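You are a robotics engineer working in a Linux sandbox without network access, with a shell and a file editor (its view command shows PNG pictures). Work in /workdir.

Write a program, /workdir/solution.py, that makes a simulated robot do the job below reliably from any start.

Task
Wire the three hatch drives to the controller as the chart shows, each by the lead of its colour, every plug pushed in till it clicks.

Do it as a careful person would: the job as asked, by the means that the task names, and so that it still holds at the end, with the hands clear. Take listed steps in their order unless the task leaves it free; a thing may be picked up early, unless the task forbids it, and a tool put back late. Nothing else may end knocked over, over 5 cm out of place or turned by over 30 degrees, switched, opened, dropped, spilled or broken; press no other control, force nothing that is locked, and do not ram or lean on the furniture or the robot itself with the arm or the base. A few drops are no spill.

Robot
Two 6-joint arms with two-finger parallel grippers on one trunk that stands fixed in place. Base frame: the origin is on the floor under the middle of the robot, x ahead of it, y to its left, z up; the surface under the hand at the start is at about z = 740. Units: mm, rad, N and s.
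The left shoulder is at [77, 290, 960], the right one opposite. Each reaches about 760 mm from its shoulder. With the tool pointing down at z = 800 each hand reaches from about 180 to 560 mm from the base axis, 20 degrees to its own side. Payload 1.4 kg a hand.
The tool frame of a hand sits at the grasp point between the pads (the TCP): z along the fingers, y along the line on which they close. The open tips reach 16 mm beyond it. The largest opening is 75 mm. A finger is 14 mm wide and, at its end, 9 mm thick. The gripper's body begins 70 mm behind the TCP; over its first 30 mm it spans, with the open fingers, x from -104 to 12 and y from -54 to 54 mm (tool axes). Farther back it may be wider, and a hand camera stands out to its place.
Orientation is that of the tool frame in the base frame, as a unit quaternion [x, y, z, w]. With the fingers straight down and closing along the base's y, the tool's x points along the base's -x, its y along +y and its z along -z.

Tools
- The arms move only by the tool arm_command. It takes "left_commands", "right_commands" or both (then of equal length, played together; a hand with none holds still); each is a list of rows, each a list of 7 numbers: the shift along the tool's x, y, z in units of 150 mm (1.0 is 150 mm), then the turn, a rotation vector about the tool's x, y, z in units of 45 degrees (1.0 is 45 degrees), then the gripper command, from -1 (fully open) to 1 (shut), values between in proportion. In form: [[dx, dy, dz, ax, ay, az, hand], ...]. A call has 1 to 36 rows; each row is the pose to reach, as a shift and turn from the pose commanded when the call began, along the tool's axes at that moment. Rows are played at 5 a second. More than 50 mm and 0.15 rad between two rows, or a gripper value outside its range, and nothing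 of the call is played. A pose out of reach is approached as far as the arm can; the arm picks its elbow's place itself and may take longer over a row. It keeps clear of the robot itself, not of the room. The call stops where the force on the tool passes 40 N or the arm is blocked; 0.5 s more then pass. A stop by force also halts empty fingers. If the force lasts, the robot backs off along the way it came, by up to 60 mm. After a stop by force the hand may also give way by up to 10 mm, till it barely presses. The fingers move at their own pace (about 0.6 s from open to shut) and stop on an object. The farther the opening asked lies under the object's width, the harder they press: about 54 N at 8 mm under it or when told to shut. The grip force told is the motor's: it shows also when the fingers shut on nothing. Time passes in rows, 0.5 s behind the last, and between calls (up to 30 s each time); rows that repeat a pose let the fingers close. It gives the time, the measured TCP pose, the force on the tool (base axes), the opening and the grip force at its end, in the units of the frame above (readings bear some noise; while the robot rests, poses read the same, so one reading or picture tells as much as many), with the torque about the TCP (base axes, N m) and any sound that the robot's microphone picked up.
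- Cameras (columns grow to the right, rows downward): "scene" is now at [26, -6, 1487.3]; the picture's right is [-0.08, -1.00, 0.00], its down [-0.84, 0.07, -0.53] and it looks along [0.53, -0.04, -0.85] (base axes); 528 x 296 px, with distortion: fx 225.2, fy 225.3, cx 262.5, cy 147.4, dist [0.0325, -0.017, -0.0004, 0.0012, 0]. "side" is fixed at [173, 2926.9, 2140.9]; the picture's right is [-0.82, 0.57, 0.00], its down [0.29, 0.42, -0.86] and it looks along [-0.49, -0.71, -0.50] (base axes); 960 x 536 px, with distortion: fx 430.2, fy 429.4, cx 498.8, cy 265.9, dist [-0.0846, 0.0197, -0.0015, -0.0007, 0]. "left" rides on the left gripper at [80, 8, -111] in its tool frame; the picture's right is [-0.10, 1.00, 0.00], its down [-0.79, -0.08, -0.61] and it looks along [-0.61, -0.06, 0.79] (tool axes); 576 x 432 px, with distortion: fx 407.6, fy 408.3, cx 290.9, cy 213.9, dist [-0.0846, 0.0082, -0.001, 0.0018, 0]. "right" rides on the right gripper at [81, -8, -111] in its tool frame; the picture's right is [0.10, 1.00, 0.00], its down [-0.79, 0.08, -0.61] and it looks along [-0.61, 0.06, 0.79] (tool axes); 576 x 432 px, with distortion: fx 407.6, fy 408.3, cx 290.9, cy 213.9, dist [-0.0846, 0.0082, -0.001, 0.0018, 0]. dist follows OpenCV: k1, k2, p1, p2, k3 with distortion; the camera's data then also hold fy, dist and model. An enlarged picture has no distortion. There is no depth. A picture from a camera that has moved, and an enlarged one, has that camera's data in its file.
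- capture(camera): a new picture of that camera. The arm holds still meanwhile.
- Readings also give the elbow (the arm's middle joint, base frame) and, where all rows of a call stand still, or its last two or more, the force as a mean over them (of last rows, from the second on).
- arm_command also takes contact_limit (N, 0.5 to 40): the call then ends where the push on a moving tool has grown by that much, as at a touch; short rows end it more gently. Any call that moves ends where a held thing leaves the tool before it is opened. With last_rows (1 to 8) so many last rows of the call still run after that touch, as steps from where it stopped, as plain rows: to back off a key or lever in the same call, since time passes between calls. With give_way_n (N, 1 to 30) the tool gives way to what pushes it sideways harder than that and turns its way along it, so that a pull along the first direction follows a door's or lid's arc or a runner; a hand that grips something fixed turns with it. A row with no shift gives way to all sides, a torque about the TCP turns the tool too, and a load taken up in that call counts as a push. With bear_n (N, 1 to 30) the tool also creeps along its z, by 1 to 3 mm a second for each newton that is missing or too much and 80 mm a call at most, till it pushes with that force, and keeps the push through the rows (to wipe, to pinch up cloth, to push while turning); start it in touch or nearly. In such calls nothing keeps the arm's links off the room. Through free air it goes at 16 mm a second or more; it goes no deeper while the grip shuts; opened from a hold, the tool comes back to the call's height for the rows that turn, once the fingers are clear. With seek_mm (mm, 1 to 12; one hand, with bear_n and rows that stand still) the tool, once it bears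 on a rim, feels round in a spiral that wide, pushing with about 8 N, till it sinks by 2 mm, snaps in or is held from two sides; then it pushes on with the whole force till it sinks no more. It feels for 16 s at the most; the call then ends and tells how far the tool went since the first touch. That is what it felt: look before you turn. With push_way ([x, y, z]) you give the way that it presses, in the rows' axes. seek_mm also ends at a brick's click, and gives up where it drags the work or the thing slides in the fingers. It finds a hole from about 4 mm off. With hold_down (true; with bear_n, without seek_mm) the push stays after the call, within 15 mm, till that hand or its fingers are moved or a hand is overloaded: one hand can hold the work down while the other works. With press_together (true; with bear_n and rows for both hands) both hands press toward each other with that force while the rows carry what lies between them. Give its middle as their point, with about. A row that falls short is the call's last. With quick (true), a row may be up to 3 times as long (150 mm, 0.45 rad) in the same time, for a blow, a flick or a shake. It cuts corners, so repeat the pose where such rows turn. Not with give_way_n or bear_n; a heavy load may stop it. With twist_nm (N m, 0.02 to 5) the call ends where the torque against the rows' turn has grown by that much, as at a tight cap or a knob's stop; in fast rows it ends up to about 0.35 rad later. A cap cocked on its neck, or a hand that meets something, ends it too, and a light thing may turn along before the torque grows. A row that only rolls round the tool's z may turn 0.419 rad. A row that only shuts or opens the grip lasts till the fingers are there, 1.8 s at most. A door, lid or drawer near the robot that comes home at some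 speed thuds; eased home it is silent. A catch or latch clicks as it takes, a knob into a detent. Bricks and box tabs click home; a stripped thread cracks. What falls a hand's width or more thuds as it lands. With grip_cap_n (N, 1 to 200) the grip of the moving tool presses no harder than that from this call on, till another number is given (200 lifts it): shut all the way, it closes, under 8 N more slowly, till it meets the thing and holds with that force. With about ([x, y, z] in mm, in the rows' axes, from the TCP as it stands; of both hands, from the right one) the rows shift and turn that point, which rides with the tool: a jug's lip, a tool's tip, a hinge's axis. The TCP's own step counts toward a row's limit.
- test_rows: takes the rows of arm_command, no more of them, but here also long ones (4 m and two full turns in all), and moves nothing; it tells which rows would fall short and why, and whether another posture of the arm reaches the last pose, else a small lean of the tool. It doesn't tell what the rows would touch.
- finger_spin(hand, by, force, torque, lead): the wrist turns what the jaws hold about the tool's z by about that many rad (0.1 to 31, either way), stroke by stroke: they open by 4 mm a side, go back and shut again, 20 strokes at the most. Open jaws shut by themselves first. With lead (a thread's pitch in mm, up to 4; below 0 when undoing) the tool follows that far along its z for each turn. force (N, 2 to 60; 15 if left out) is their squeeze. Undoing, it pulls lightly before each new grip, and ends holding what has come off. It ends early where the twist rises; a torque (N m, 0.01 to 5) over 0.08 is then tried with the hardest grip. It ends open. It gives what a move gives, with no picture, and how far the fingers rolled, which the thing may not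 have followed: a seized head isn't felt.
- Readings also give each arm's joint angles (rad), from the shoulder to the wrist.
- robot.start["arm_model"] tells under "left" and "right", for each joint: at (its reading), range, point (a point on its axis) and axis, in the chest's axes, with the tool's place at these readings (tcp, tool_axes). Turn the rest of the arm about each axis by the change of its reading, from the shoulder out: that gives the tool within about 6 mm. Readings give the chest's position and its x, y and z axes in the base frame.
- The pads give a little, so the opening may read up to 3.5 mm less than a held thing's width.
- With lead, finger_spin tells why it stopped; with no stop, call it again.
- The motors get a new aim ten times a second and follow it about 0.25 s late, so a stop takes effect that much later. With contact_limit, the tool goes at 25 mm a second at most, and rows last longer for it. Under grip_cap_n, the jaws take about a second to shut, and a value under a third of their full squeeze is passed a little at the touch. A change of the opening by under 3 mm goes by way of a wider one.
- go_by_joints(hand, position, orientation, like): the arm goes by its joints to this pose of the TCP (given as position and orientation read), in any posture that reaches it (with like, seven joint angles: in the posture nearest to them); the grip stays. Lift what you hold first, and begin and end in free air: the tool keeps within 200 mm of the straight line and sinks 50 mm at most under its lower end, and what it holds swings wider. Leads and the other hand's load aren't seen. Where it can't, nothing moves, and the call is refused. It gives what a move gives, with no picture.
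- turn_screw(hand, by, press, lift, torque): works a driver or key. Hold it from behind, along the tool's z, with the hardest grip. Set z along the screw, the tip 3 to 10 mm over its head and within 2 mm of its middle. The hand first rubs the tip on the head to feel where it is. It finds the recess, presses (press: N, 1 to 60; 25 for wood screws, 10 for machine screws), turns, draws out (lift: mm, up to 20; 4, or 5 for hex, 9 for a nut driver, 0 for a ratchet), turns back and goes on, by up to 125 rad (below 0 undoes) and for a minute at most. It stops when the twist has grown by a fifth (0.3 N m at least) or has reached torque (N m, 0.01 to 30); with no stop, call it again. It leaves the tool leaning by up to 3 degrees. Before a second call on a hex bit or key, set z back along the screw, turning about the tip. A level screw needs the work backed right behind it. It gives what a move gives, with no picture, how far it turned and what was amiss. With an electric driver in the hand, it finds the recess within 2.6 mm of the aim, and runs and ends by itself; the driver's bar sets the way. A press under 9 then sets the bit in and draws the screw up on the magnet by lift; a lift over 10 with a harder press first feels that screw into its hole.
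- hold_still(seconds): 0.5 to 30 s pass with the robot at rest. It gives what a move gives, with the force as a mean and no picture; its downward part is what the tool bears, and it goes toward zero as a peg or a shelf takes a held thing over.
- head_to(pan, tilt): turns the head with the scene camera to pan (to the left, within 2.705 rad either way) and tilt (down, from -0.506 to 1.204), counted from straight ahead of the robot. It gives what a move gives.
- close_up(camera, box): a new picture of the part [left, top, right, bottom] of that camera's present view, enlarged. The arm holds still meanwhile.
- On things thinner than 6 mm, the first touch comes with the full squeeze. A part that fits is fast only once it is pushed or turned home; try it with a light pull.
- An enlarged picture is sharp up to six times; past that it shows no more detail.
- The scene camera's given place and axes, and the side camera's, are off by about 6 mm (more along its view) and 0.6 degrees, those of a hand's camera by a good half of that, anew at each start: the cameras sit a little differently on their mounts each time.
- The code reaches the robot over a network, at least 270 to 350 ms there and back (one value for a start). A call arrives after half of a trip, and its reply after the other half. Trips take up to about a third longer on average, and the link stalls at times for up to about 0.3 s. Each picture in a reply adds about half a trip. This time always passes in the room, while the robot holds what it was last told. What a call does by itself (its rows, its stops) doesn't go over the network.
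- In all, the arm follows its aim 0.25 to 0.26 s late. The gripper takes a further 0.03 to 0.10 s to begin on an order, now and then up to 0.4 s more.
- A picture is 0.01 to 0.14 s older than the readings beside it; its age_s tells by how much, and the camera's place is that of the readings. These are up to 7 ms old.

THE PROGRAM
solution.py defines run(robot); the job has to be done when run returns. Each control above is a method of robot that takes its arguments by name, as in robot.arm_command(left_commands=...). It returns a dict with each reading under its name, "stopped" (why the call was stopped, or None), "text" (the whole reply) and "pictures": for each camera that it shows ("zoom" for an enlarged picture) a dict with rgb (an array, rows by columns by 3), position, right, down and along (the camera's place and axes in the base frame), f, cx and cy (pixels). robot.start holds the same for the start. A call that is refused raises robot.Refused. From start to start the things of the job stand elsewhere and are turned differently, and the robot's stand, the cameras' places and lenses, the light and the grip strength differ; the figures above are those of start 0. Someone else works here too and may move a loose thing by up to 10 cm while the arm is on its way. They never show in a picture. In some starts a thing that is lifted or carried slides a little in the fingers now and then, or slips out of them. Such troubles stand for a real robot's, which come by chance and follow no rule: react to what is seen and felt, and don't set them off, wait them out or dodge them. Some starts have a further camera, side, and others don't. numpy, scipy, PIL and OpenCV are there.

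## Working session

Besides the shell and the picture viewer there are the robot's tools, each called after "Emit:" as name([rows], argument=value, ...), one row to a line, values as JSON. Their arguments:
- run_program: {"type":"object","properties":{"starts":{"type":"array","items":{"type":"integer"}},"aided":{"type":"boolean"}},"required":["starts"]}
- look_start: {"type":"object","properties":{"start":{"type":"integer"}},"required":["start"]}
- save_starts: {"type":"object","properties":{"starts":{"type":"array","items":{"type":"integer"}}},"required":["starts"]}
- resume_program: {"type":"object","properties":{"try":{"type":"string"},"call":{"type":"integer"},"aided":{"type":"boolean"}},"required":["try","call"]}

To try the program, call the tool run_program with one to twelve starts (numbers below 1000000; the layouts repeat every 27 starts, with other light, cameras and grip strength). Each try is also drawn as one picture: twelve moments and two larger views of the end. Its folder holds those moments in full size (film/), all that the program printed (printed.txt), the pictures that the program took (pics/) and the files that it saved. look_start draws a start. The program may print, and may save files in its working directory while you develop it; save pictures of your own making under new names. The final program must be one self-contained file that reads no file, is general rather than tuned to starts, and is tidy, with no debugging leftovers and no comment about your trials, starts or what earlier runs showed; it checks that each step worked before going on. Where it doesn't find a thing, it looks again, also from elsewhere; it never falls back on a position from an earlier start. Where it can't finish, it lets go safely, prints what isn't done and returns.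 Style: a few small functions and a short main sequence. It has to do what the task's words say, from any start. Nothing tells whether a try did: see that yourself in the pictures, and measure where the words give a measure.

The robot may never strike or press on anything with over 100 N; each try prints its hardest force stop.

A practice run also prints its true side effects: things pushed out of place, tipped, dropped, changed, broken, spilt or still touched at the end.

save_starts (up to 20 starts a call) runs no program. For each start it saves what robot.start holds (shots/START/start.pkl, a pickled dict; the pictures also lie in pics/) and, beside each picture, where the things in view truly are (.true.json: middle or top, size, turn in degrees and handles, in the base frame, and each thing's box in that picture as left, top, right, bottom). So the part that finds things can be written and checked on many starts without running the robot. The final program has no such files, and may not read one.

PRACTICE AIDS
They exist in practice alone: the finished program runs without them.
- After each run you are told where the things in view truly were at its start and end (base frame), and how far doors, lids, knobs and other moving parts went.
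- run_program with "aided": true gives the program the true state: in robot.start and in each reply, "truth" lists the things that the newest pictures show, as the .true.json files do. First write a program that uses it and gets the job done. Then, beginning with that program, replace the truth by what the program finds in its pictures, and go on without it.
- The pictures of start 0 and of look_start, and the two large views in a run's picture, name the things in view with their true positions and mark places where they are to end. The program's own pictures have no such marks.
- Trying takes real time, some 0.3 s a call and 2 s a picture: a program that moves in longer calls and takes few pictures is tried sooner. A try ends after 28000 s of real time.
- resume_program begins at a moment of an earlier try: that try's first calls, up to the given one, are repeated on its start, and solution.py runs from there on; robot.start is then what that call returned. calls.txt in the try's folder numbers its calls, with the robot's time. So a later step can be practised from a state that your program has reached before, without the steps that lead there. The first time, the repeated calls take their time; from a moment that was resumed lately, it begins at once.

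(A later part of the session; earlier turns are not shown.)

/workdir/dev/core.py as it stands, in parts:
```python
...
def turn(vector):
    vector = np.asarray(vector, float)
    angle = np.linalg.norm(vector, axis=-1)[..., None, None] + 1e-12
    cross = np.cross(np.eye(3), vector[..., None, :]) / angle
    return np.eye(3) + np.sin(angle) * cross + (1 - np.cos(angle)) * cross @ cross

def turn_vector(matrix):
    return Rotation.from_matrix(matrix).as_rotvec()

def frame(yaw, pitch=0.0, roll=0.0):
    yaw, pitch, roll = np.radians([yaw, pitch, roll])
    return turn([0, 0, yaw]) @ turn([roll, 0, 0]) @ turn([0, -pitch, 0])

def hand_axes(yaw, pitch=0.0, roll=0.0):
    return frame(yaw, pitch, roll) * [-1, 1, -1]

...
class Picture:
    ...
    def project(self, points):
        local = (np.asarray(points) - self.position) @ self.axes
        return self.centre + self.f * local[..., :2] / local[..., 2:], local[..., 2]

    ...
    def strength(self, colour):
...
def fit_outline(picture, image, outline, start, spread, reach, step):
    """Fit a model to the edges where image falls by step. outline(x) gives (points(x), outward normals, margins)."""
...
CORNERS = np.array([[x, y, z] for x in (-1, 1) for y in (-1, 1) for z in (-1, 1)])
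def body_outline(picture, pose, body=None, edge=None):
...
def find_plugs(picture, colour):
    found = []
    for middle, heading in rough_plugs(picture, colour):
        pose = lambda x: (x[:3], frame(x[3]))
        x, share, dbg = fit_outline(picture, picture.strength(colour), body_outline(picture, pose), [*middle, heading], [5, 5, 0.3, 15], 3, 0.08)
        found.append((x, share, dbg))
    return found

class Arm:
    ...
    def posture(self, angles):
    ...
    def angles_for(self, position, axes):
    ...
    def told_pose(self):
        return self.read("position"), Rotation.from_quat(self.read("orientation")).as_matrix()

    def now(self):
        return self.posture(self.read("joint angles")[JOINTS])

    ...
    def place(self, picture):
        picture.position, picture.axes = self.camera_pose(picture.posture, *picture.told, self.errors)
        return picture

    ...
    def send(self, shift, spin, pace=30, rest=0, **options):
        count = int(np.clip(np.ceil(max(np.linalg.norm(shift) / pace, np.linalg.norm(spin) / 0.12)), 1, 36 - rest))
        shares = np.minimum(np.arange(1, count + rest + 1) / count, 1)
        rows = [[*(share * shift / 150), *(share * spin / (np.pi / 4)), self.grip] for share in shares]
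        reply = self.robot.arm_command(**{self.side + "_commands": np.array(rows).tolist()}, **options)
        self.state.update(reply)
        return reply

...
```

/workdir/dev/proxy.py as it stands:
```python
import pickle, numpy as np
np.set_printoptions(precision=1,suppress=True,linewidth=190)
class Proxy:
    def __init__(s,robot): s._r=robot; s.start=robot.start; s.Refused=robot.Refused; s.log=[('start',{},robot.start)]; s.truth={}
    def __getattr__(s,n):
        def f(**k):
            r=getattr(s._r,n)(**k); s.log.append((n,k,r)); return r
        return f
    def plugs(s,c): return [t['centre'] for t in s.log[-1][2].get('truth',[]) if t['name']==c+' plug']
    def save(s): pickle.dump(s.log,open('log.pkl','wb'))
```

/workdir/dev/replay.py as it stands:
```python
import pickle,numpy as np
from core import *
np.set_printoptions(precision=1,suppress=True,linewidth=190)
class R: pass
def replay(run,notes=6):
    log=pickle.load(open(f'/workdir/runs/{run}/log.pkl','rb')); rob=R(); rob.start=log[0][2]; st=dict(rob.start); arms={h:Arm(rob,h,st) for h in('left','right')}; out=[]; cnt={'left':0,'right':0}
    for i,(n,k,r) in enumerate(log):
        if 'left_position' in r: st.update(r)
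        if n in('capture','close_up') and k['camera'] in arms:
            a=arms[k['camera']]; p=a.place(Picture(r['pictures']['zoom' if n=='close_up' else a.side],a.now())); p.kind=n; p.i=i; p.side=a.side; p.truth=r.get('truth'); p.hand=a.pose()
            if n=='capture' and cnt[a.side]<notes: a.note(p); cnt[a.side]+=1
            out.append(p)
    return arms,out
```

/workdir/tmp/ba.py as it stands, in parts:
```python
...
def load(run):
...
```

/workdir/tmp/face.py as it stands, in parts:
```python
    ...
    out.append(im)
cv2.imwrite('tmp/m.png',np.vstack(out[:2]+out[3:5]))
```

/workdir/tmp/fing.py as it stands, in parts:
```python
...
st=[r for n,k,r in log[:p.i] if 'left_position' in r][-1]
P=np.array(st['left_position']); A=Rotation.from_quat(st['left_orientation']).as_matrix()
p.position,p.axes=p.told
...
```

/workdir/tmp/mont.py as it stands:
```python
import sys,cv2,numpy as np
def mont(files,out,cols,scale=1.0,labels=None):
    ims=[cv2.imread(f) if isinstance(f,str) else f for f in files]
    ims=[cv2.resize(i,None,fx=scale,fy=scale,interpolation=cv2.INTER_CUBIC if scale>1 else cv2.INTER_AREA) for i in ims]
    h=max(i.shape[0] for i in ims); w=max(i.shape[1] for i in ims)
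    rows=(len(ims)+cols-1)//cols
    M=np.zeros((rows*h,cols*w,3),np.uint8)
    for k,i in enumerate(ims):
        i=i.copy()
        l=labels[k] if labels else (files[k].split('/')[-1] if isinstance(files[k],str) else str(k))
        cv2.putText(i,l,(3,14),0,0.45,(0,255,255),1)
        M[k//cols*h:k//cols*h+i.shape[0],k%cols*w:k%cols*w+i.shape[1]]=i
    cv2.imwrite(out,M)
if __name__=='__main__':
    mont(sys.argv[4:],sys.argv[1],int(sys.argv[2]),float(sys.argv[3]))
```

```bash
cd /workdir && cat > solution.py <<'E'
import sys; sys.path.insert(0,'/workdir/dev')
import core
from core import *
from proxy import Proxy
def run(robot):
    robot=Proxy(robot)
    try: go(robot)
    finally: robot.save()
K=np.array([80,80,80,10,10,10.])
def go(robot):
    st=dict(robot.start); a=Arm(robot,'left',st); a.grip=1
    p0,A0=a.told_pose(); n0=a.now(); tip=n0['tcp']+[30,0,-15]
    cp,cA=n0['tcp'],n0['axes']
    def push(s,F,rows=3,look=True):
        nonlocal cp,cA
        q=a.angles_for(n0['tcp']+s,n0['axes']); n=a.posture(q)
        tau=np.cross(n['spindles'],tip+s-n['pivots'])@[F,0,0]/1000
        n=a.posture(q+tau/K); d=n['tcp']-cp
        r=a.send(d@cA,turn_vector(cA.T@n['axes']),pace=np.linalg.norm(d)/rows+.01); cp,cA=n['tcp'],n['axes']
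        if r['stopped']: cp,cA=a.now()['tcp'],a.now()['axes']
        if not look: return
        c=robot.close_up(camera='left',box=[200,100,400,250])
        t=[t for t in c['truth'] if t['name']=='blue plug'][0]
        return f"{t['centre']} {t['tilt']} {a.now()['tcp']-n0['tcp']} {'snap' in r['text']}"
    for y,z in((2,0),(3.5,0),(5,0),(-2,0),(-3.5,0),(0,2),(0,3.5),(0,-2),(0,-3.5),(0,-5)):
        push([-8,y,z],0,look=False); s=push([1,y,z],0); s2=push([6,y,z],2); print(y,z,s,'>',s2,'>',push([9,y,z],6,6))
        push([3,y,z],0,look=False);push([-4,y,z],-3,look=False)
E
```

```text
(no output)
```

Emit:
resume_program(try="013_start0", call=53, aided=true)

```text
start 0: the program ran to its end; ended at 170 s after 90 calls; force stops 0; side effects: hatch lead blue a is still touched; picture: runs/017_start0/film.png
truly, at the start (base frame, mm): red lead middle [342.0, -54.0, 743.0]; red plug middle [362.0, 249.0, 747.0], turned 169.0 degrees; red plug middle [316.0, -357.0, 747.0], turned -157.0 degrees; yellow lead middle [458.0, 101.0, 744.0]; yellow plug middle [377.0, 387.0, 747.0], turned 36.0 degrees; yellow plug middle [517.0, -192.0, 748.0], turned -86.0 degrees; blue lead middle [473.0, 86.0, 744.0]; blue plug middle [435.0, 380.0, 747.0], turned -47.0 degrees; blue plug middle [469.0, -198.0, 747.0], turned -85.0 degrees
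truly, at the end (base frame, mm): red lead middle [342.0, -54.0, 743.0]; red plug middle [362.0, 249.0, 747.0], turned 169.0 degrees; red plug middle [316.0, -357.0, 747.0], turned -157.0 degrees; yellow lead middle [460.0, 96.0, 744.0]; yellow plug middle [520.0, -200.0, 747.0], turned -110.0 degrees; blue lead middle [480.0, 30.0, 748.0]; blue plug middle [503.0, 99.0, 757.0], turned 167.0 degrees; blue plug middle [468.0, -205.0, 747.0], turned -22.0 degrees
2 0 [521.0, 92.0, 780.0] 92 [ 1.1  2.3 -0.1] False > [526.0, 90.0, 782.0] 90 [6.3 1.6 1.8] False > [528.0, 90.0, 782.0] 90 [9.2 2.2 2.2] False
3.5 0 [520.0, 92.0, 780.0] 90 [-0.2  2.3 -0.6] False > [526.0, 90.0, 782.0] 90 [6.7 2.1 2.6] False > [528.0, 90.0, 782.0] 90 [9.8 2.6 2.9] False
5 0 [519.0, 95.0, 779.0] 89 [-0.7  5.5 -1.5] False > [525.0, 94.0, 782.0] 90 [5.7 5.3 2.4] False > [525.0, 94.0, 782.0] 89 [7.  6.8 2.1] False
-2 0 [522.0, 89.0, 780.0] 89 [ 1.5 -1.1  0.3] False > [526.0, 90.0, 782.0] 90 [5.9 0.4 1.9] False > [528.0, 90.0, 782.0] 90 [10.   1.7  2.4] False
-3.5 0 [528.0, 90.0, 782.0] 91 [ 6.4 -1.9  1. ] False > [528.0, 90.0, 782.0] 90 [8.  0.7 1.3] False > [528.0, 90.0, 782.0] 90 [10.1  1.5  2.8] False
0 2 [527.0, 90.0, 782.0] 91 [ 6.2 -0.7  1.7] False > [527.0, 90.0, 782.0] 90 [7.8 1.5 1.8] False > [528.0, 90.0, 782.0] 90 [9.5 1.9 2.8] False
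0 3.5 [521.0, 90.0, 782.0] 89 [1.  1.2 1.4] False > [526.0, 90.0, 783.0] 88 [6.3 0.9 3.4] False > [528.0, 90.0, 783.0] 88 [9.6 2.2 3.8] False
0 -2 [521.0, 90.0, 777.0] 83 [ 0.9  1.1 -2.6] False > [525.0, 89.0, 779.0] 83 [ 5.8 -0.3  0.1] False > [525.0, 89.0, 779.0] 83 [7.4 1.1 0.6] False
0 -3.5 [520.0, 90.0, 774.0] 83 [ 0.6  1.2 -5.5] False > [525.0, 89.0, 776.0] 83 [ 5.7 -0.1 -2.7] False > [525.0, 89.0, 776.0] 83 [ 7.7  1.2 -1.6] False
0 -5 [521.0, 91.0, 773.0] 83 [ 1.1  0.9 -6.7] False > [524.0, 90.0, 775.0] 83 [ 5.6  0.8 -3.9] False > [525.0, 90.0, 775.0] 82 [ 7.7  2.1 -2.8] False
```

```bash
cd /workdir && cat > tmp/poses.py <<'E'
import sys,glob,json; sys.path.insert(0,'dev')
import core
from replay import *
core.BODY=np.array([15,7.1,7.1]); core.EDGE=2
out={}
for s in range(27):
    run=[r for r in glob.glob(f'runs/00[678]_start{s}')][0].split('/')[1]
    arms,pics=replay(run,8)
    truth={}
    for p in pics:
        for t in p.truth or []:
            if t['name'].endswith('plug'): truth[(t['name'].split()[0],t['centre'][1]>0)]=t['centre']
    res={}
    for (c,l),cen in truth.items():
        hs=[]
        for p in pics:
            if (p.side=='left')!=l: continue
            arms[p.side].place(p)
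            for x,sh,_ in find_plugs(p,c):
                if sh>.6 and np.linalg.norm(x[:2]-cen[:2])<25: hs.append(x[3]%360)
        res[c,'left' if l else 'right']=(*cen,np.median(hs) if hs else np.nan,len(hs))
    out[s]=dict(plugs=res,errors={h:a.errors for h,a in arms.items()})
    print(s,' '.join(f"{k[0][0]}({v[0]:.0f},{v[1]:.0f},{v[3]:.0f})" for k,v in sorted(res.items(),key=lambda kv:kv[0][::-1])),flush=True)
pickle.dump(out,open('tmp/poses.pkl','wb'))
E
time python3 tmp/poses.py
```

```text
0 b(435,380,91) r(362,249,86) y(377,387,102) b(469,-198,250) r(316,-357,265) y(517,-192,275)
1 b(456,159,94) r(522,133,82) y(413,251,83) b(490,-445,274) r(427,-464,270) y(341,-353,263)
2 b(431,263,90) r(371,196,85) y(280,242,101) b(430,-344,270) r(325,-381,240) y(370,-339,263)
3 b(454,281,78) r(346,207,100) y(275,292,nan) b(381,-317,267) r(451,-383,278) y(325,-313,274)
4 b(380,316,87) r(336,209,80) y(412,185,87) b(360,-257,238) r(225,-388,261) y(292,-406,258)
5 b(450,297,86) r(398,354,93) y(321,197,98) b(365,-292,266) r(427,-252,273) y(405,-404,276)
6 b(348,326,92) r(259,345,118) y(313,459,92) b(386,-280,273) r(330,-249,272) y(285,-147,269)
7 b(356,147,88) r(375,269,98) y(317,137,93) b(416,-450,282) r(426,-330,278) y(352,-469,273)
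8 b(495,449,89) r(375,460,102) y(392,333,90) b(501,-159,272) r(409,-134,268) y(386,-261,280)
9 b(443,323,92) r(421,295,77) y(383,386,99) b(456,-283,277) r(371,-309,267) y(466,-216,280)
10 b(370,328,88) r(414,299,92) y(424,453,85) b(379,-278,272) r(436,-308,274) y(354,-147,279)
11 b(410,217,89) r(371,340,93) y(272,138,84) b(377,-364,240) r(387,-263,266) y(226,-467,264)
12 b(476,128,89) r(512,292,93) y(365,96,94) b(356,-461,258) r(388,-276,257) y(390,-505,279)
13 b(504,374,90) r(413,303,103) y(367,401,94) b(520,-233,271) r(381,-285,266) y(426,-202,275)
14 b(447,413,88) r(419,256,81) y(363,357,77) b(477,-194,273) r(306,-325,264) y(362,-242,271)
15 b(329,222,97) r(468,253,79) y(406,182,74) b(416,-373,272) r(363,-341,254) y(278,-410,258)
16 b(438,315,86) r(380,215,100) y(310,243,100) b(323,-278,263) r(469,-382,278) y(404,-351,262)
17 b(409,163,96) r(363,115,94) y(297,268,89) b(324,-428,265) r(450,-485,278) y(286,-340,268)
Still running in the background as job /tmp/bash_jobs.1000/67a0f9843e77 (pid 2851).
```

```bash
cd /workdir && cat > tmp/feas.py <<'E'
import sys; sys.path.insert(0,'dev')
from replay import *
rob=R(); rob.start=pickle.load(open('shots/0/start.pkl','rb')); a=Arm(rob,'left',dict(rob.start))
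print(a.pivots,a.home[0])
def margin(p,A):
    q=a.angles_for(p,A)
    if q is None: return -9,None
    m=np.minimum(q-a.limits[:,0],a.limits[:,1]-q); return m.min(),m.argmin()
def G(P): return np.array([6,0,16])-hand_axes(0,P).T@[-9,0,-4.5]
print('insert: margins at d=15 / d=70 / d=70+45up')
for P in(30,38,45):
  for x in(450,500,550):
    print(P,x,' '.join(f"{y}:"+'/'.join('%.2f[%s]'%margin(np.array([x-d,y,782+u])-hand_axes(0,P)@G(P),hand_axes(0,P)) for d,u in((15,0),(70,45))) for y in(-60,50,140,235,300,435)))
print('max heading for pick')
for P in(0,20,30,38,45):
  print('pitch',P,'x=',list(range(230,560,50)))
  for y in(100,150,200,250,300,350,400,450,500):
    row=[]
    for x in range(230,560,50):
        ok=[h for h in range(0,150,5) if all(margin(np.array([x,y,747.+u])-hand_axes(h,P)@G(P),hand_axes(h,P))[0]>.05 for u in(0,40))]
        row.append(f"{min(ok):3d}-{max(ok):3d}" if ok else '   -   ')
    print(y,' '.join(row))
E
sleep 200; python3 tmp/feas.py; tail -9 /tmp/bash_jobs.1000/67a0f9843e77/stdout
```

```text
[[  59.9  300.   919.3]
 [  77.3  290.2  960.2]
 [ 127.8  261.8 1217.8]
 [ 347.5  138.6 1231. ]
 [ 382.5  119.  1157.3]
 [ 348.4  138.3 1121.7]] [305.7 138.5 990.2]
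insert: margins at d=15 / d=70 / d=70+45up
30 450 -60:0.98[3]/0.90[3] 50:1.22[2]/1.08[2] 140:0.96[2]/0.81[2] 235:0.80[2]/0.64[2] 300:0.77[2]/0.61[2] 435:0.90[2]/0.76[2]
30 500 -60:0.88[3]/0.85[3] 50:1.19[3]/1.12[3] 140:1.18[2]/1.00[2] 235:1.03[2]/0.84[2] 300:1.00[2]/0.81[2] 435:1.13[2]/0.95[2]
30 550 -60:0.59[2]/0.76[3] 50:1.08[3]/1.06[3] 140:1.24[3]/1.20[3] 235:1.28[2]/1.06[2] 300:1.25[2]/1.03[2] 435:1.28[3]/1.16[2]
38 450 -60:1.04[4]/1.00[4] 50:1.07[2]/0.95[2] 140:0.81[2]/0.67[2] 235:0.64[2]/0.49[2] 300:0.61[2]/0.45[2] 435:0.75[2]/0.61[2]
38 500 -60:1.07[4]/1.03[4] 50:1.16[4]/1.11[2] 140:1.01[2]/0.84[2] 235:0.86[2]/0.68[2] 300:0.83[2]/0.65[2] 435:0.96[2]/0.79[2]
38 550 -60:0.97[2]/0.99[3] 50:1.20[4]/1.16[4] 140:1.24[2]/1.04[2] 235:1.09[2]/0.89[2] 300:1.07[2]/0.86[2] 435:1.19[2]/0.99[2]
45 450 -60:0.94[4]/0.89[4] 50:0.95[2]/0.84[2] 140:0.68[2]/0.55[2] 235:0.51[2]/0.36[2] 300:0.48[2]/0.32[2] 435:0.63[2]/0.49[2]
45 500 -60:0.98[4]/0.93[4] 50:1.09[4]/0.98[2] 140:0.88[2]/0.71[2] 235:0.72[2]/0.55[2] 300:0.69[2]/0.51[2] 435:0.83[2]/0.66[2]
45 550 -60:1.02[4]/0.98[4] 50:1.13[4]/1.08[4] 140:1.10[2]/0.90[2] 235:0.95[2]/0.75[2] 300:0.92[2]/0.72[2] 435:1.05[2]/0.85[2]
max heading for pick
pitch 0 x= [230, 280, 330, 380, 430, 480, 530]
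100   0- 70   0- 80   0- 80   0- 85   0- 90   0- 90  45- 95
150   0- 80   0- 85   0- 90   0- 95   0- 95   0-100  10-100
200   0- 95   0- 95   0-100   0-100   0-105   0-105   0-105
250   0-110   0-110   0-110   0-110   0-110   0-110   0-110
300   0-125   0-120   0-120   0-120   0-120   0-120   0-115
350   0-140   0-135   0-130   0-130   0-125   0-125   0-125
400   0-145   0-145   0-140   0-135   0-135   0-130   0-130
450   0-145   0-145   0-145   0-145   0-140   0-135  45-135
500   0-145   0-145   0-145   0-145   0-145   0-145  90-140
pitch 20 x= [230, 280, 330, 380, 430, 480, 530]
100   0- 55   0- 65   0- 70   0- 75   0- 80   0- 85   0- 80
150   0- 65   0- 70   0- 80   0- 85   0- 85   0- 90   0- 90
200   0- 75   0- 80   0- 85   0- 90   0- 95   0- 95   0- 95
250   0- 90   0- 95   0- 95   0-100   0-100   0-100   0-105
300   0-105   0-105   0-105   0-105   0-110   0-110   0-110
350   0-120   0-120   0-115   0-115   0-115   0-115   0-115
400   0-135   0-130   0-125   0-125   0-125   0-120   0-120
450   0-145   0-140   0-135   0-135   0-130   0-130   0-125
500   0-145   0-145   0-145   0-140   0-135   0-135   0-125
pitch 30 x= [230, 280, 330, 380, 430, 480, 530]
100   0- 50   0- 55   0- 65   0- 70   0- 75   0- 80   0- 70
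150   0- 55   0- 65   0- 70   0- 75   0- 80   0- 85   0- 80
200   0- 65   0- 75   0- 80   0- 85   0- 85   0- 90   0- 90
250  25- 75   0- 85   0- 90   0- 90   0- 95   0- 95   0- 95
300  45- 90   0- 95   0-100   0-100   0-100   0-100   0-105
350  55-110   0-110   0-110   0-110   0-110   0-110   0-110
400   0-125   0-120   0-120   0-120   0-115   0-115   0-115
450   0-140   0-130   0-130   0-125   0-125   0-120   0-120
500   0-145   0-140   0-135   0-135   0-130   0-130   0-115
pitch 38 x= [230, 280, 330, 380, 430, 480, 530]
100   0- 40   0- 50   0- 60   0- 65   0- 70   0- 75   0- 65
150   0- 45   0- 55   0- 65   0- 70   0- 75   0- 80   0- 75
200  10- 55   0- 65   0- 70   0- 75   0- 80   0- 85   0- 85
250  30- 65  15- 75   0- 80   0- 85   0- 90   0- 90   0- 90
300  50- 80  30- 85   0- 90   0- 95   0- 95   0- 95   0-100
350  65-100  40-100   0-100   0-105   0-105   0-105   0-105
400  70-115   0-115   0-115   0-110   0-110   0-110   0-110
450   0-130   0-125   0-120   0-120   0-120   0-120   0-110
500   0-140   0-135   0-130   0-130   0-125   0-125   0-110
pitch 45 x= [230, 280, 330, 380, 430, 480, 530]
100   0- 35   0- 45   0- 55   0- 60   0- 65   0- 70   0- 60
150   0- 40   0- 50   0- 60   0- 65   0- 70   0- 75   0- 70
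200  15- 45   5- 60   0- 65   0- 70   0- 75   0- 80   0- 80
250  30- 55  25- 70   0- 75   0- 80   0- 85   0- 85   0- 90
300  50- 70  40- 80  10- 85   0- 90   0- 90   0- 90   0- 95
350  65- 90  50- 95   0- 95   0- 95   0-100   0-100   0-100
400  75-105  55-105   0-105   0-105   0-105   0-105   0-105
450   0-120   0-120   0-115   0-115   0-115   0-115   0-105
500   0-135   0-130   0-125   0-125   0-120   0-120   0-110
18 b(356,250,81) r(419,327,87) y(327,180,94) b(424,-341,279) r(378,-272,289) y(395,-424,275)
19 b(289,441,97) r(356,320,96) y(236,465,95) b(381,-153,273) r(366,-265,275) y(260,-142,274)
20 b(468,244,92) r(392,129,64) y(437,137,85) b(479,-363,272) r(440,-447,290) y(359,-462,264)
21 b(315,193,100) r(344,369,91) y(274,215,94) b(376,-410,278) r(379,-239,277) y(324,-390,274)
22 b(466,219,90) r(417,123,92) y(365,126,91) b(466,-377,255) r(497,-473,272) y(385,-481,272)
23 b(420,268,75) r(407,336,91) y(331,259,88) b(278,-319,255) r(413,-272,271) y(339,-340,267)
24 b(359,292,88) r(412,272,77) y(336,372,80) b(333,-313,266) r(278,-321,256) y(232,-227,nan)
25 b(444,274,87) r(382,187,93) y(498,125,86) b(524,-327,277) r(420,-411,260) y(378,-470,260)
26 b(356,245,97) r(287,307,94) y(240,268,nan) b(421,-359,276) r(328,-299,273) y(237,-340,271)
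```

```bash
cd /workdir && cat > tmp/fric.py <<'E'
import sys,glob; sys.path.insert(0,'dev')
from replay import *
np.set_printoptions(precision=2)
import matplotlib; matplotlib.use('Agg')
E
python3 tmp/fric.py 2>&1 | tail -1; cat > tmp/fric.py <<'E'
import sys,glob; sys.path.insert(0,'dev')
from replay import *
np.set_printoptions(precision=2)
def series(run,side):
    log=pickle.load(open(f'runs/{run}/log.pkl','rb'))
    rob=R(); rob.start=log[0][2]; st=dict(rob.start); a=Arm(rob,side,st)
    p,A=a.told_pose(); out=[]; last=a.now()['angles']; qc=last
    for i,(n,k,r) in enumerate(log):
        if n=='arm_command' and side+'_commands' in k:
            if r['stopped']: break
            row=np.array(k[side+'_commands'][-1])
            p=p+A@row[:3]*150; A=turn(A@row[3:6]*np.pi/4)@A
            st.update(r); now=a.now(); tp,tA=a.told_pose()
            q=a.angles_for(p-tp+now['tcp'],A@tA.T@now['axes'])
            if q is None: break
            out.append((i,np.degrees(q-qc),np.degrees(now['angles']-last),np.degrees(q-now['angles']),now['loads'])); last=now['angles']; qc=q
    return out
for i,dc,dq,lag,ld in series('013_start0','left')[:30]: print(i,dc,dq,lag)
for run in('005_start0','005_start2','005_start11','005_start22'):
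  for side in('left','right'):
    s=series(run,side)
    if len(s)<5: continue
    dq=np.array([x[2] for x in s]); lag=np.array([x[3] for x in s])
    res=[]
    for j in range(6):
        m=np.abs(dq[:,j])>2; X=np.c_[np.sign(dq[m,j]),np.ones(m.sum())]; c=np.linalg.lstsq(X,lag[m,j],rcond=None)[0]; res.append((*c,np.std(lag[m,j]-X@c)))
    res=np.array(res); print(run,side,len(s),'f',res[:,0],'off',res[:,1],'sd',res[:,2])
E
python3 tmp/fric.py
```

```text
ModuleNotFoundError: No module named 'matplotlib'
2 [-18.9  -11.29  12.77  -1.04  -0.28 -18.9 ] [-18.68 -10.6   11.97  -0.46   0.23 -18.79] [-0.22 -0.69  0.79 -0.58 -0.5  -0.11]
4 [  3.52 -23.29  20.11 -21.66   5.49   2.57] [  2.69 -23.43  20.28 -21.6    4.35   2.12] [ 0.61 -0.55  0.62 -0.64  0.63  0.34]
6 [-23.73  19.2   -8.28   8.07  -3.14  13.01] [-22.92  18.51  -7.28   6.99  -2.18  12.61] [-0.2   0.14 -0.38  0.45 -0.33  0.74]
8 [ 36.58   8.83  -0.93 -28.14   5.24  -9.64] [ 36.15   8.82  -1.49 -26.53   4.41  -8.19] [ 0.23  0.15  0.18 -1.16  0.49 -0.7 ]
10 [-32.66 -13.05  22.25 -21.25 -10.12 -20.85] [-32.2  -12.49  21.6  -21.2   -9.51 -21.72] [-0.23 -0.41  0.83 -1.21 -0.12  0.16]
12 [ 20.14   9.31 -13.68  40.69  23.6   99.68] [ 19.6    8.48 -12.03  38.9   23.78  99.41] [ 0.31  0.43 -0.82  0.58 -0.29  0.44]
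14 [-13.43  28.89 -18.76  -6.82  17.35   2.44] [-13.01  28.88 -18.79  -6.59  16.21   2.18] [-0.11  0.44 -0.79  0.35  0.84  0.7 ]
15 [-0.51  0.29 -0.14 -0.44  1.17  0.34] [-0.34  0.34 -0.4  -0.17  1.38  0.4 ] [-0.28  0.39 -0.53  0.09  0.64  0.64]
17 [ -0.41   4.02   4.95 -11.34  -0.14  -3.66] [ -0.46   3.95   3.9  -10.83   0.    -2.81] [-0.23  0.46  0.53 -0.42  0.5  -0.21]
18 [ 0.12  0.23  1.01 -0.28 -0.13 -0.65] [ 0.06  0.23  1.15 -0.52  0.   -0.69] [-0.17  0.45  0.39 -0.19  0.38 -0.18]
21 [ 0.27  2.85  0.73 -3.76 -0.11 -0.17] [-0.06  2.69  0.86 -4.01  0.   -0.4 ] [0.16 0.61 0.26 0.07 0.27 0.05]
22 [ 0.32  0.1  -0.03  0.22 -0.1   0.34] [0.29 0.4  0.   0.23 0.   0.11] [0.19 0.31 0.23 0.06 0.17 0.28]
23 [ 0.11 -0.38  0.02 -0.11 -0.15  0.17] [ 0.11 -0.11  0.   -0.11 -0.06  0.11] [0.19 0.04 0.26 0.06 0.07 0.34]
24 [-0.02 -0.19 -0.12  0.17 -0.1   0.03] [0.   0.   0.   0.11 0.   0.  ] [ 0.17 -0.15  0.13  0.12 -0.03  0.37]
25 [-0.05 -0.28  0.17 -0.21 -0.12 -0.1 ] [ 0.    0.    0.11 -0.11  0.    0.  ] [ 0.12 -0.43  0.19  0.02 -0.15  0.27]
26 [-0.04 -0.2  -0.02  0.06 -0.1   0.01] [0.   0.   0.   0.11 0.   0.  ] [ 0.08 -0.63  0.18 -0.03 -0.25  0.29]
28 [-0.01  0.55 -0.01 -0.89 -0.11  0.04] [-0.11  0.    0.17 -0.92 -0.23  0.  ] [ 0.19 -0.08  0.   -0.   -0.13  0.33]
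30 [ 0.03  0.05 -0.1   0.06  0.1   0.09] [ 0.11  0.    0.11 -0.17  0.    0.06] [ 0.11 -0.03 -0.21  0.23 -0.03  0.36]
32 [-0.09 -8.83 -4.11 12.95 -0.13 -0.23] [ 0.   -7.96 -3.9  13.06  0.    0.11] [ 0.02 -0.89 -0.42  0.12 -0.16  0.02]
34 [ 32.88  -3.3    5.22 -37.98 -17.61 -66.72] [ 32.6   -5.04   5.73 -37.36 -17.36 -66.29] [ 0.3   0.85 -0.93 -0.5  -0.42 -0.41]
36 [ 0.35  7.67  2.11 -9.02 -0.76  0.13] [ 0.57  7.73  0.8  -8.59 -0.8   0.  ] [ 0.08  0.78  0.38 -0.93 -0.38 -0.28]
37 [-0.17 -0.11  1.36 -0.48 -0.07  0.06] [ 0.11  0.    1.66 -1.2  -0.23  0.  ] [-0.2   0.66  0.08 -0.2  -0.22 -0.22]
38 [-0.31 -0.07 -0.33  0.72  0.17  0.07] [-0.29  0.    0.    0.    0.   -0.11] [-0.23  0.59 -0.24  0.51 -0.04 -0.04]
41 [-1.52  2.57 -5.1   2.18 -0.61 -1.18] [-1.43  2.46 -4.81  2.35 -0.69 -1.2 ] [-0.32  0.7  -0.53  0.34  0.03 -0.02]
42 [-0.04  0.18 -0.27 -0.02  0.2   0.13] [-0.06  0.34 -0.46  0.34  0.11  0.11] [-0.3   0.53 -0.34 -0.03  0.11  0.  ]
45 [-1.1   1.82 -3.36  0.84 -0.75 -0.97] [-1.03  1.49 -2.92  0.46 -0.34 -0.57] [-0.37  0.86 -0.78  0.36 -0.29 -0.39]
48 [-0.54 -0.06 -0.66  0.54 -0.3  -0.53] [-0.57  0.06 -0.8   0.63 -0.4  -0.63] [-0.33  0.74 -0.64  0.27 -0.19 -0.29]
50 [ 0.02 -0.12 -0.04  0.16  0.01  0.02] [0. 0. 0. 0. 0. 0.] [-0.32  0.62 -0.68  0.43 -0.17 -0.28]
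52 [ 0.02 -0.11 -0.12  0.15  0.09  0.1 ] [ 0.    0.   -0.11  0.11  0.    0.  ] [-0.29  0.52 -0.69  0.46 -0.08 -0.18]
54 [-0.26  0.51 -0.84  0.49 -0.13 -0.15] [-0.34  0.23 -0.69  0.17 -0.17 -0.17] [-0.21  0.8  -0.84  0.78 -0.03 -0.16]
005_start0 left 15 f [0.29 0.7  0.67 0.51 0.36 0.31] off [ 0.    0.07 -0.25  0.09  0.07  0.04] sd [0.08 0.19 0.49 0.62 0.17 0.18]
005_start0 right 15 f [0.4  0.71 0.71 0.4  0.47 0.36] off [-0.1  -0.   -0.01  0.08  0.   -0.12] sd [0.13 0.29 0.36 0.44 0.2  0.13]
005_start2 left 15 f [0.29 0.64 0.62 0.45 0.36 0.49] off [-0.13  0.21 -0.22 -0.04 -0.07 -0.04] sd [0.19 0.27 0.26 0.5  0.17 0.26]
005_start2 right 15 f [0.27 0.63 0.55 0.53 0.42 0.44] off [ 0.01 -0.02 -0.01  0.08  0.08 -0.01] sd [0.15 0.25 0.49 0.46 0.18 0.13]
005_start11 left 15 f [0.33 0.82 0.63 0.77 0.37 0.36] off [-0.01  0.08 -0.15 -0.01 -0.02  0.1 ] sd [0.13 0.37 0.49 0.77 0.09 0.21]
005_start11 right 15 f [0.26 0.69 0.52 0.61 0.3  0.35] off [ 0.06  0.04 -0.22  0.11  0.07  0.1 ] sd [0.13 0.33 0.44 0.61 0.35 0.33]
005_start22 left 15 f [0.29 0.7  0.59 0.25 0.38 0.33] off [ 0.12  0.07 -0.26  0.1   0.06  0.14] sd [0.22 0.08 0.43 0.35 0.17 0.18]
005_start22 right 15 f [0.26 0.73 0.54 0.41 0.38 0.29] off [ 0.07  0.08 -0.27  0.07  0.04  0.07] sd [0.14 0.16 0.45 0.33 0.17 0.19]
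```

```bash
cd /workdir && cat > tmp/tips.py <<'E'
import sys,glob; sys.path.insert(0,'dev')
from replay import *
np.set_printoptions(precision=1)
P=pickle.load(open('tmp/poses.pkl','rb')); res={'left':[],'right':[]}; crops=[]
for s in range(27):
    run=glob.glob(f'runs/00[678]_start{s}')[0].split('/')[1]
    arms,pics=replay(run,0)
    for side in('left','right'):
        ps=[p for p in pics if p.side==side]; a=arms[side]
        g=np.max([p.rgb.astype('f4').min(2) for p in ps],0)
        p=ps[0]; tcp,A=p.posture['tcp'],p.posture['axes']
        log0=a.robot.start; tp=np.array(log0[side+'_position']); tA=Rotation.from_quat(log0[side+'_orientation']).as_matrix()
        q=Picture(log0['pictures'][side],None); q.position,q.axes=tA.T@(q.position-tp),tA.T@q.axes
        tips=[]
        for sg in(-1,1):
            px=q.project([6,sg*37.5,16])[0]; u,v=px.astype(int); c=g[v-30:v+30,u-30:u+30]
            if s<6: crops.append(cv2.cvtColor(c.astype('u1'),cv2.COLOR_GRAY2BGR))
            c=cv2.resize(c,None,fx=4,fy=4,interpolation=cv2.INTER_CUBIC); m=c<(np.percentile(c,5)+np.median(c))/2
            r,k=np.nonzero(m); top=r.min(); tips.append(np.array([u-30,v-30])+(np.array([k[r<top+12].mean(),top])-1.5)/4)
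        rays=np.c_[(np.array(tips)-q.centre)/q.f,[1,1]]
        e=P[s]['errors'][side]; pos=q.position+q.axes@e[16:19]; ax=q.axes@turn(np.radians(e[19:22]))
        r=rays@ax.T; # find depths so that difference is (0,77,0)
        d=np.linalg.lstsq(np.c_[-r[0],r[1]],[0,78,0],rcond=None)[0]; mid=(r[0]*d[0]+r[1]*d[1])/2
        r0=rays@q.axes.T; d=np.linalg.lstsq(np.c_[-r0[0],r0[1]],[0,78,0],rcond=None)[0]; mid0=(r0[0]*d[0]+r0[1]*d[1])/2
        res[side].append(np.r_[q.position+mid0,pos+mid])
for side in res: R_=np.array(res[side]); print(side,R_.mean(0),R_.std(0)); print(R_[:8])
from tmp.mont import mont
mont(crops,'tmp/m.png',8,3)
E
PYTHONPATH=. python3 tmp/tips.py
```

```text
Traceback (most recent call last):
  File "/workdir/tmp/tips.py", line 2, in <module>
    from replay import *
  File "/workdir/dev/replay.py", line 2, in <module>
    from core import *
  File "/workdir/dev/core.py", line 1, in <module>
    import cv2
ModuleNotFoundError: No module named 'cv2'
```

View /workdir/tmp/m.png

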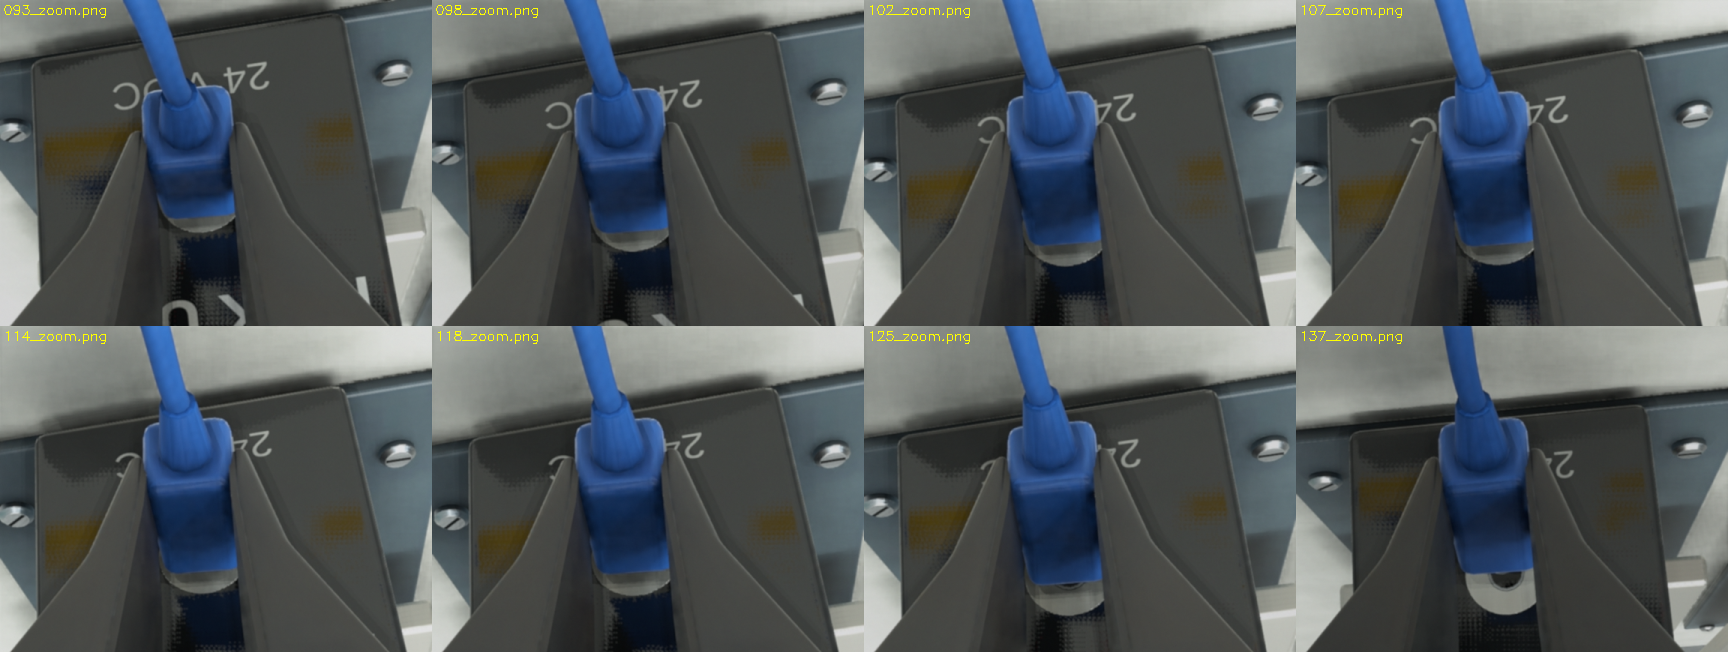

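```bash
cd /workdir && sed -i "s/from tmp.mont/from mont/" tmp/tips.py && python3 tmp/tips.py
```

```text
Traceback (most recent call last):
  File "/workdir/tmp/tips.py", line 10, in <module>
    g=np.max([p.rgb.astype('f4').min(2) for p in ps],0)
ValueError: setting an array element with a sequence. The requested array has an inhomogeneous shape after 1 dimensions. The detected shape was (10,) + inhomogeneous part.
```

View /workdir/tmp/m.png

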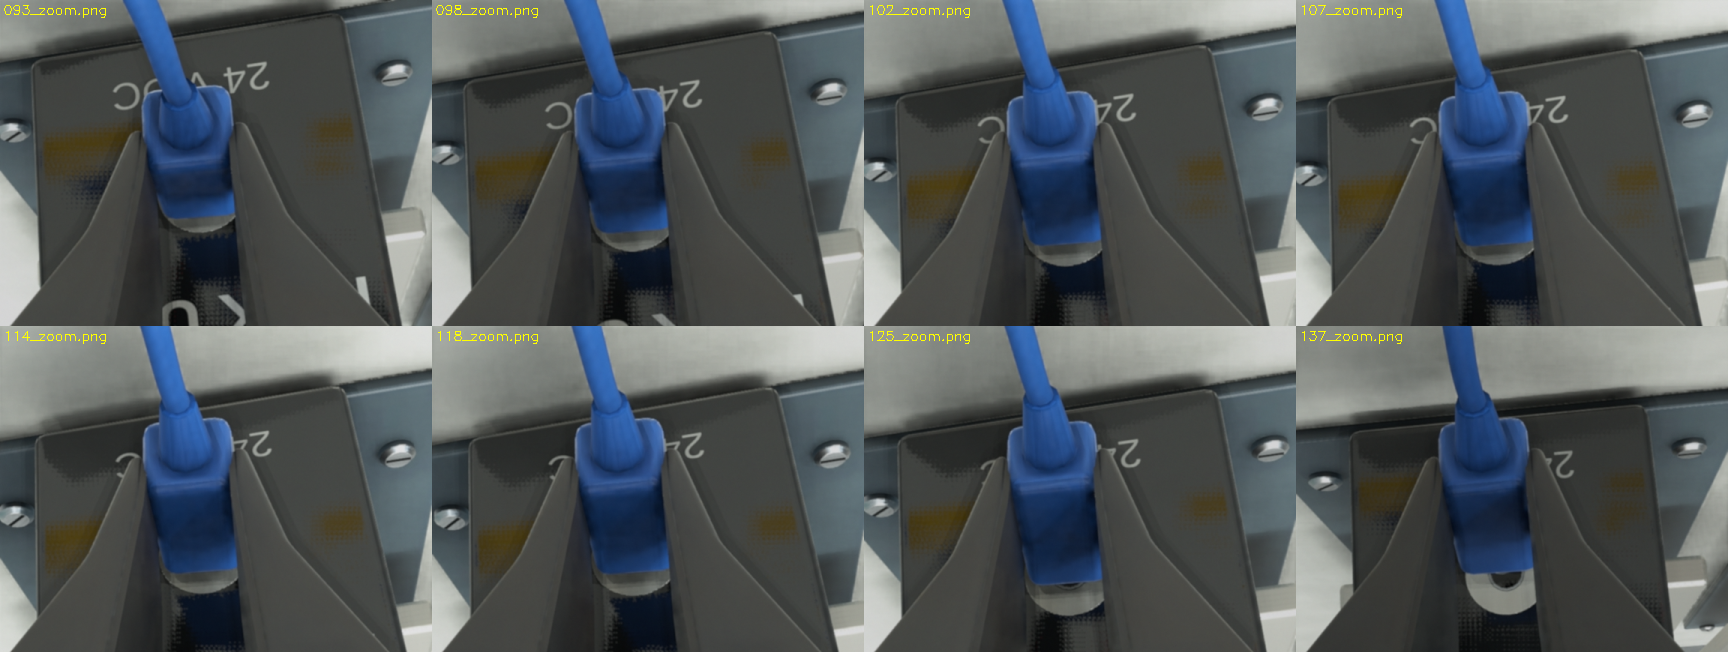

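```bash
cd /workdir && sed -i "s/if p.side==side\]/if p.side==side and p.kind=='capture']/" tmp/tips.py && python3 tmp/tips.py
```

```text
left [ 7.4 -0.1 13.7  7.7  1.1 13.4] [3.4 1.6 3.2 1.9 0.8 1.9]
[[ 7.9 -1.1 16.2  9.3 -0.3 13.4]
 [ 6.4 -1.8 14.4  6.6 -0.2 13.8]
 [ 5.5 -3.4 16.5  9.3  0.6 13.2]
 [ 2.2 -1.9 14.2  5.2  0.6 12.9]
 [ 6.1  0.5 14.6  7.5  1.9 14.3]
 [12.6 -0.1  9.9  7.7  1.2 12.1]
 [14.5  1.4  6.3  8.7  2.5 11.3]
 [11.9 -0.1 14.9 11.6  1.4 13.9]]
right [ 6.  -1.  15.5  7.5 -1.3 14.7] [2.6 2.3 4.2 1.3 1.  2.1]
[[ 3.1  0.3 14.2  5.7 -0.1 14.4]
 [ 2.9 -0.4 15.   6.3 -0.6 14.3]
 [ 1.7  1.  21.7  7.1 -0.9 15.5]
 [ 7.5  1.9 16.1  6.4 -1.1 17.1]
 [10.8  1.7  9.1  8.2 -1.4 11.6]
 [ 7.5  0.3 10.3  8.4 -0.1 11.4]
 [ 4.6  2.6 15.7  6.7 -1.1 15.5]
 [ 8.8  0.3 18.2  7.  -0.7 16.1]]
```

View /workdir/tmp/m.png

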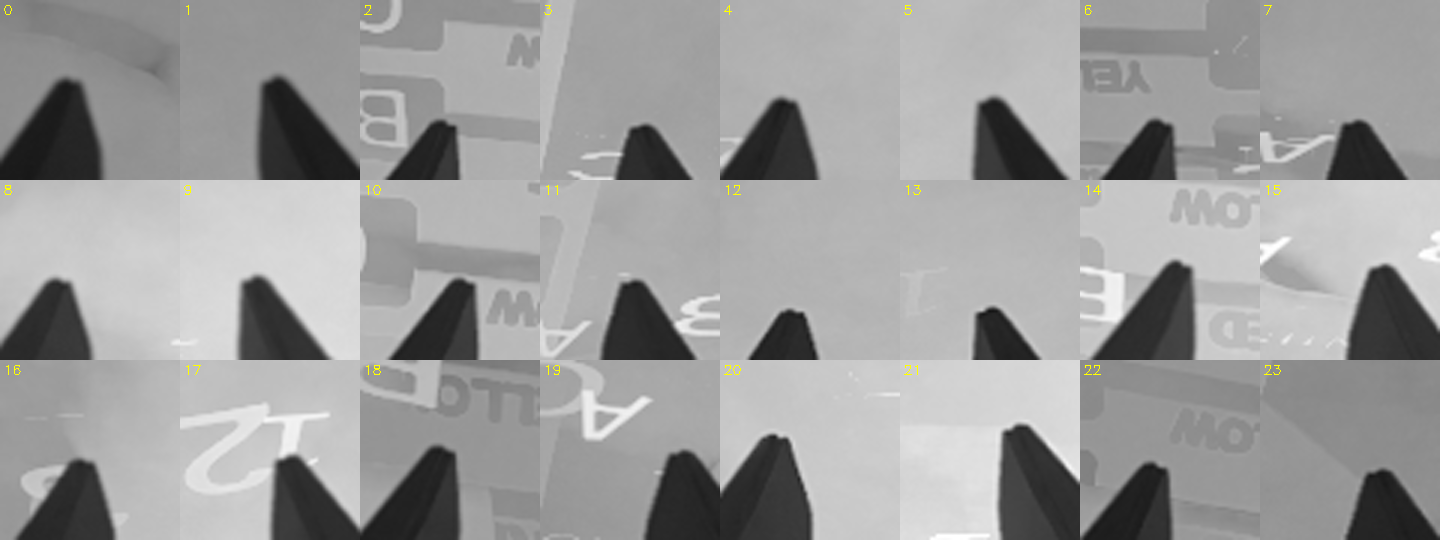

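```bash
cd /workdir && cat > tmp/t4.py <<'E'
import sys,glob; sys.path.insert(0,'dev')
import core
from replay import *
from mont import mont
np.set_printoptions(precision=2)
arms,pics=replay('013_start0')
a=arms['left']; print(a.errors[16:])
def chroma(p,c):
    r,g,b=cv2.GaussianBlur(p.rgb.astype('f4'),(0,0),1).transpose(2,0,1)
    v={'blue':b-np.maximum(r,g),'red':r-np.maximum(g,b),'yellow':np.minimum(r,g)-b}[c]
    return v/np.percentile(v[p.strength(c)>.3],70)
ims=[]
zs=[p for p in pics if p.kind=='close_up']
for k,p in enumerate(zs[:14]):
    hp,hA=p.hand; t=[t for t in p.truth if t['name']=='blue plug'][0]
    if k<4: c0=np.array([430.4,381.5,747.5]); h=92
    else: c0=hp+hA@[-3.9,0,18]; h=92 if k<6 else 0
    for name,img in(('ratio',p.strength('blue')),('lin',chroma(p,'blue'))):
        pose=lambda x:(x[:3],frame(x[3],x[4],x[5]))
        x,sh,(e,seen)=fit_outline(p,img,body_outline(p,pose,lambda x:np.array([15,7.5,7.5]),2),[*c0,h,0,0],[9,9,9,5,8,3],4,.08)
        print(k,name,x,round(sh,2),'tool',(x[:3]-hp)@hA,t['centre'],t['tilt'])
    im=p.rgb[...,::-1].copy()
    for q in e[seen]: cv2.circle(im,tuple(q.astype(int)),1,(0,255,255),-1)
    cor=p.project(x[:3]+(CORNERS*[15,7.5,7.5])@pose(x)[1].T)[0]
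    for q in cor: cv2.circle(im,tuple(q.astype(int)),2,(0,0,255),-1)
    u,v=cor.mean(0).astype(int); ims.append(cv2.getRectSubPix(im,(260,300),(float(u),float(v))))
mont(ims[:10],'tmp/m.png',5,1.3)
E
python3 tmp/t4.py
```

```text
[ 0.7   0.35 -2.2  -0.02  0.1   0.04]
0 ratio [429.95 390.02 743.46  92.7    0.88   0.14] 0.83 tool [35.3  -0.92 82.44] [435.0, 380.0, 747.0] 90
0 lin [430.08 385.41 746.53  92.62   2.46   0.17] 0.82 tool [37.02 -0.65 77.18] [435.0, 380.0, 747.0] 90
1 ratio [430.53 388.72 743.48  92.2    2.36  -0.85] 0.89 tool [10.55 -0.78 44.71] [435.0, 380.0, 747.0] 90
1 lin [430.41 385.54 745.23  92.53   1.15  -0.1 ] 0.89 tool [11.96 -0.52 41.37] [435.0, 380.0, 747.0] 90
2 ratio [431.38 386.81 743.74  91.08   6.33  -0.22] 0.61 tool [-3.57 -2.32 27.35] [435.0, 380.0, 747.0] 90
2 lin [430.98 384.73 745.76  92.64  -0.17   0.79] 0.89 tool [-3.2  -1.83 24.48] [435.0, 380.0, 747.0] 90
3 ratio [431.05 387.32 743.62  91.82   5.59   0.03] 0.67 tool [-4.53 -0.25 26.73] [435.0, 380.0, 747.0] 90
3 lin [430.77 384.13 745.76  92.48   0.25  -0.09] 0.86 tool [-3.34  0.14 23.09] [435.0, 380.0, 747.0] 90
4 ratio [430.89 387.58 743.82  91.23   2.07   0.18] 0.69 tool [-5.83 -0.41 26.8 ] [435.0, 380.0, 748.0] 90
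4 lin [430.82 388.65 743.6   91.32   2.47   0.66] 0.68 tool [-6.54 -0.37 27.63] [435.0, 380.0, 748.0] 90
5 ratio [427.32 388.76 808.11  91.63   4.08   1.47] 0.74 tool [-6.89 -0.55 27.48] [432.0, 380.0, 810.0] 92
5 lin [427.29 388.26 808.28  91.25   4.92   0.69] 0.62 tool [-6.61 -0.5  27.04] [432.0, 380.0, 810.0] 92
6 ratio [486.74  83.18 773.12  -0.71   3.72   1.42] 0.53 tool [-6.71 -0.65 28.75] [482.0, 86.0, 776.0] 91
6 lin [489.81  82.95 772.85  -0.99   0.19  -0.04] 0.69 tool [-8.95 -0.86 30.86] [482.0, 86.0, 776.0] 91
7 ratio [504.34  84.72 773.82  -1.21   2.26  -0.66] 0.62 tool [-5.63 -0.22 27.01] [501.0, 87.0, 776.0] 91
7 lin [504.25  84.69 773.73  -1.35   3.    -0.13] 0.6 tool [-5.51 -0.24 27.03] [501.0, 87.0, 776.0] 91
8 ratio [518.7   84.88 776.48  -0.89   2.76  -0.03] 0.64 tool [-5.51 -0.41 26.81] [516.0, 87.0, 779.0] 92
8 lin [522.87  84.68 775.95  -0.39  -0.27   0.26] 0.67 tool [-8.45 -0.64 29.82] [516.0, 87.0, 779.0] 92
9 ratio [522.2   87.6  778.46  -1.24   2.62  -0.36] 0.68 tool [-5.37 -0.47 26.08] [520.0, 90.0, 780.0] 91
9 lin [525.81  87.47 777.99  -0.82  -0.32  -0.1 ] 0.61 tool [-7.92 -0.63 28.68] [520.0, 90.0, 780.0] 91
10 ratio [522.8   87.61 778.27  -1.02   2.89   0.17] 0.71 tool [-5.58 -0.57 26.6 ] [520.0, 90.0, 780.0] 92
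10 lin [526.93  87.39 777.82  -0.71  -0.71  -0.39] 0.61 tool [-8.55 -0.81 29.51] [520.0, 90.0, 780.0] 92
11 ratio [522.38  87.78 778.42  -1.13   2.85   0.09] 0.69 tool [-5.48 -0.47 26.45] [520.0, 90.0, 780.0] 91
11 lin [526.91  87.58 777.85  -0.68  -0.95  -0.15] 0.62 tool [-8.68 -0.7  29.7 ] [520.0, 90.0, 780.0] 91
12 ratio [525.85  87.99 780.65  -1.59   2.19  -0.95] 0.72 tool [-5.   -0.35 25.99] [524.0, 90.0, 783.0] 92
12 lin [529.71  87.79 780.24  -1.01  -0.91  -1.99] 0.67 tool [-7.76 -0.56 28.72] [524.0, 90.0, 783.0] 92
13 ratio [526.21  88.34 780.22  -1.73   0.75  -0.66] 0.68 tool [-4.4  -0.53 25.2 ] [525.0, 90.0, 782.0] 90
13 lin [527.11  88.39 779.74  -1.38   2.13  -0.21] 0.58 tool [-4.81 -0.49 26.12] [525.0, 90.0, 782.0] 90
```

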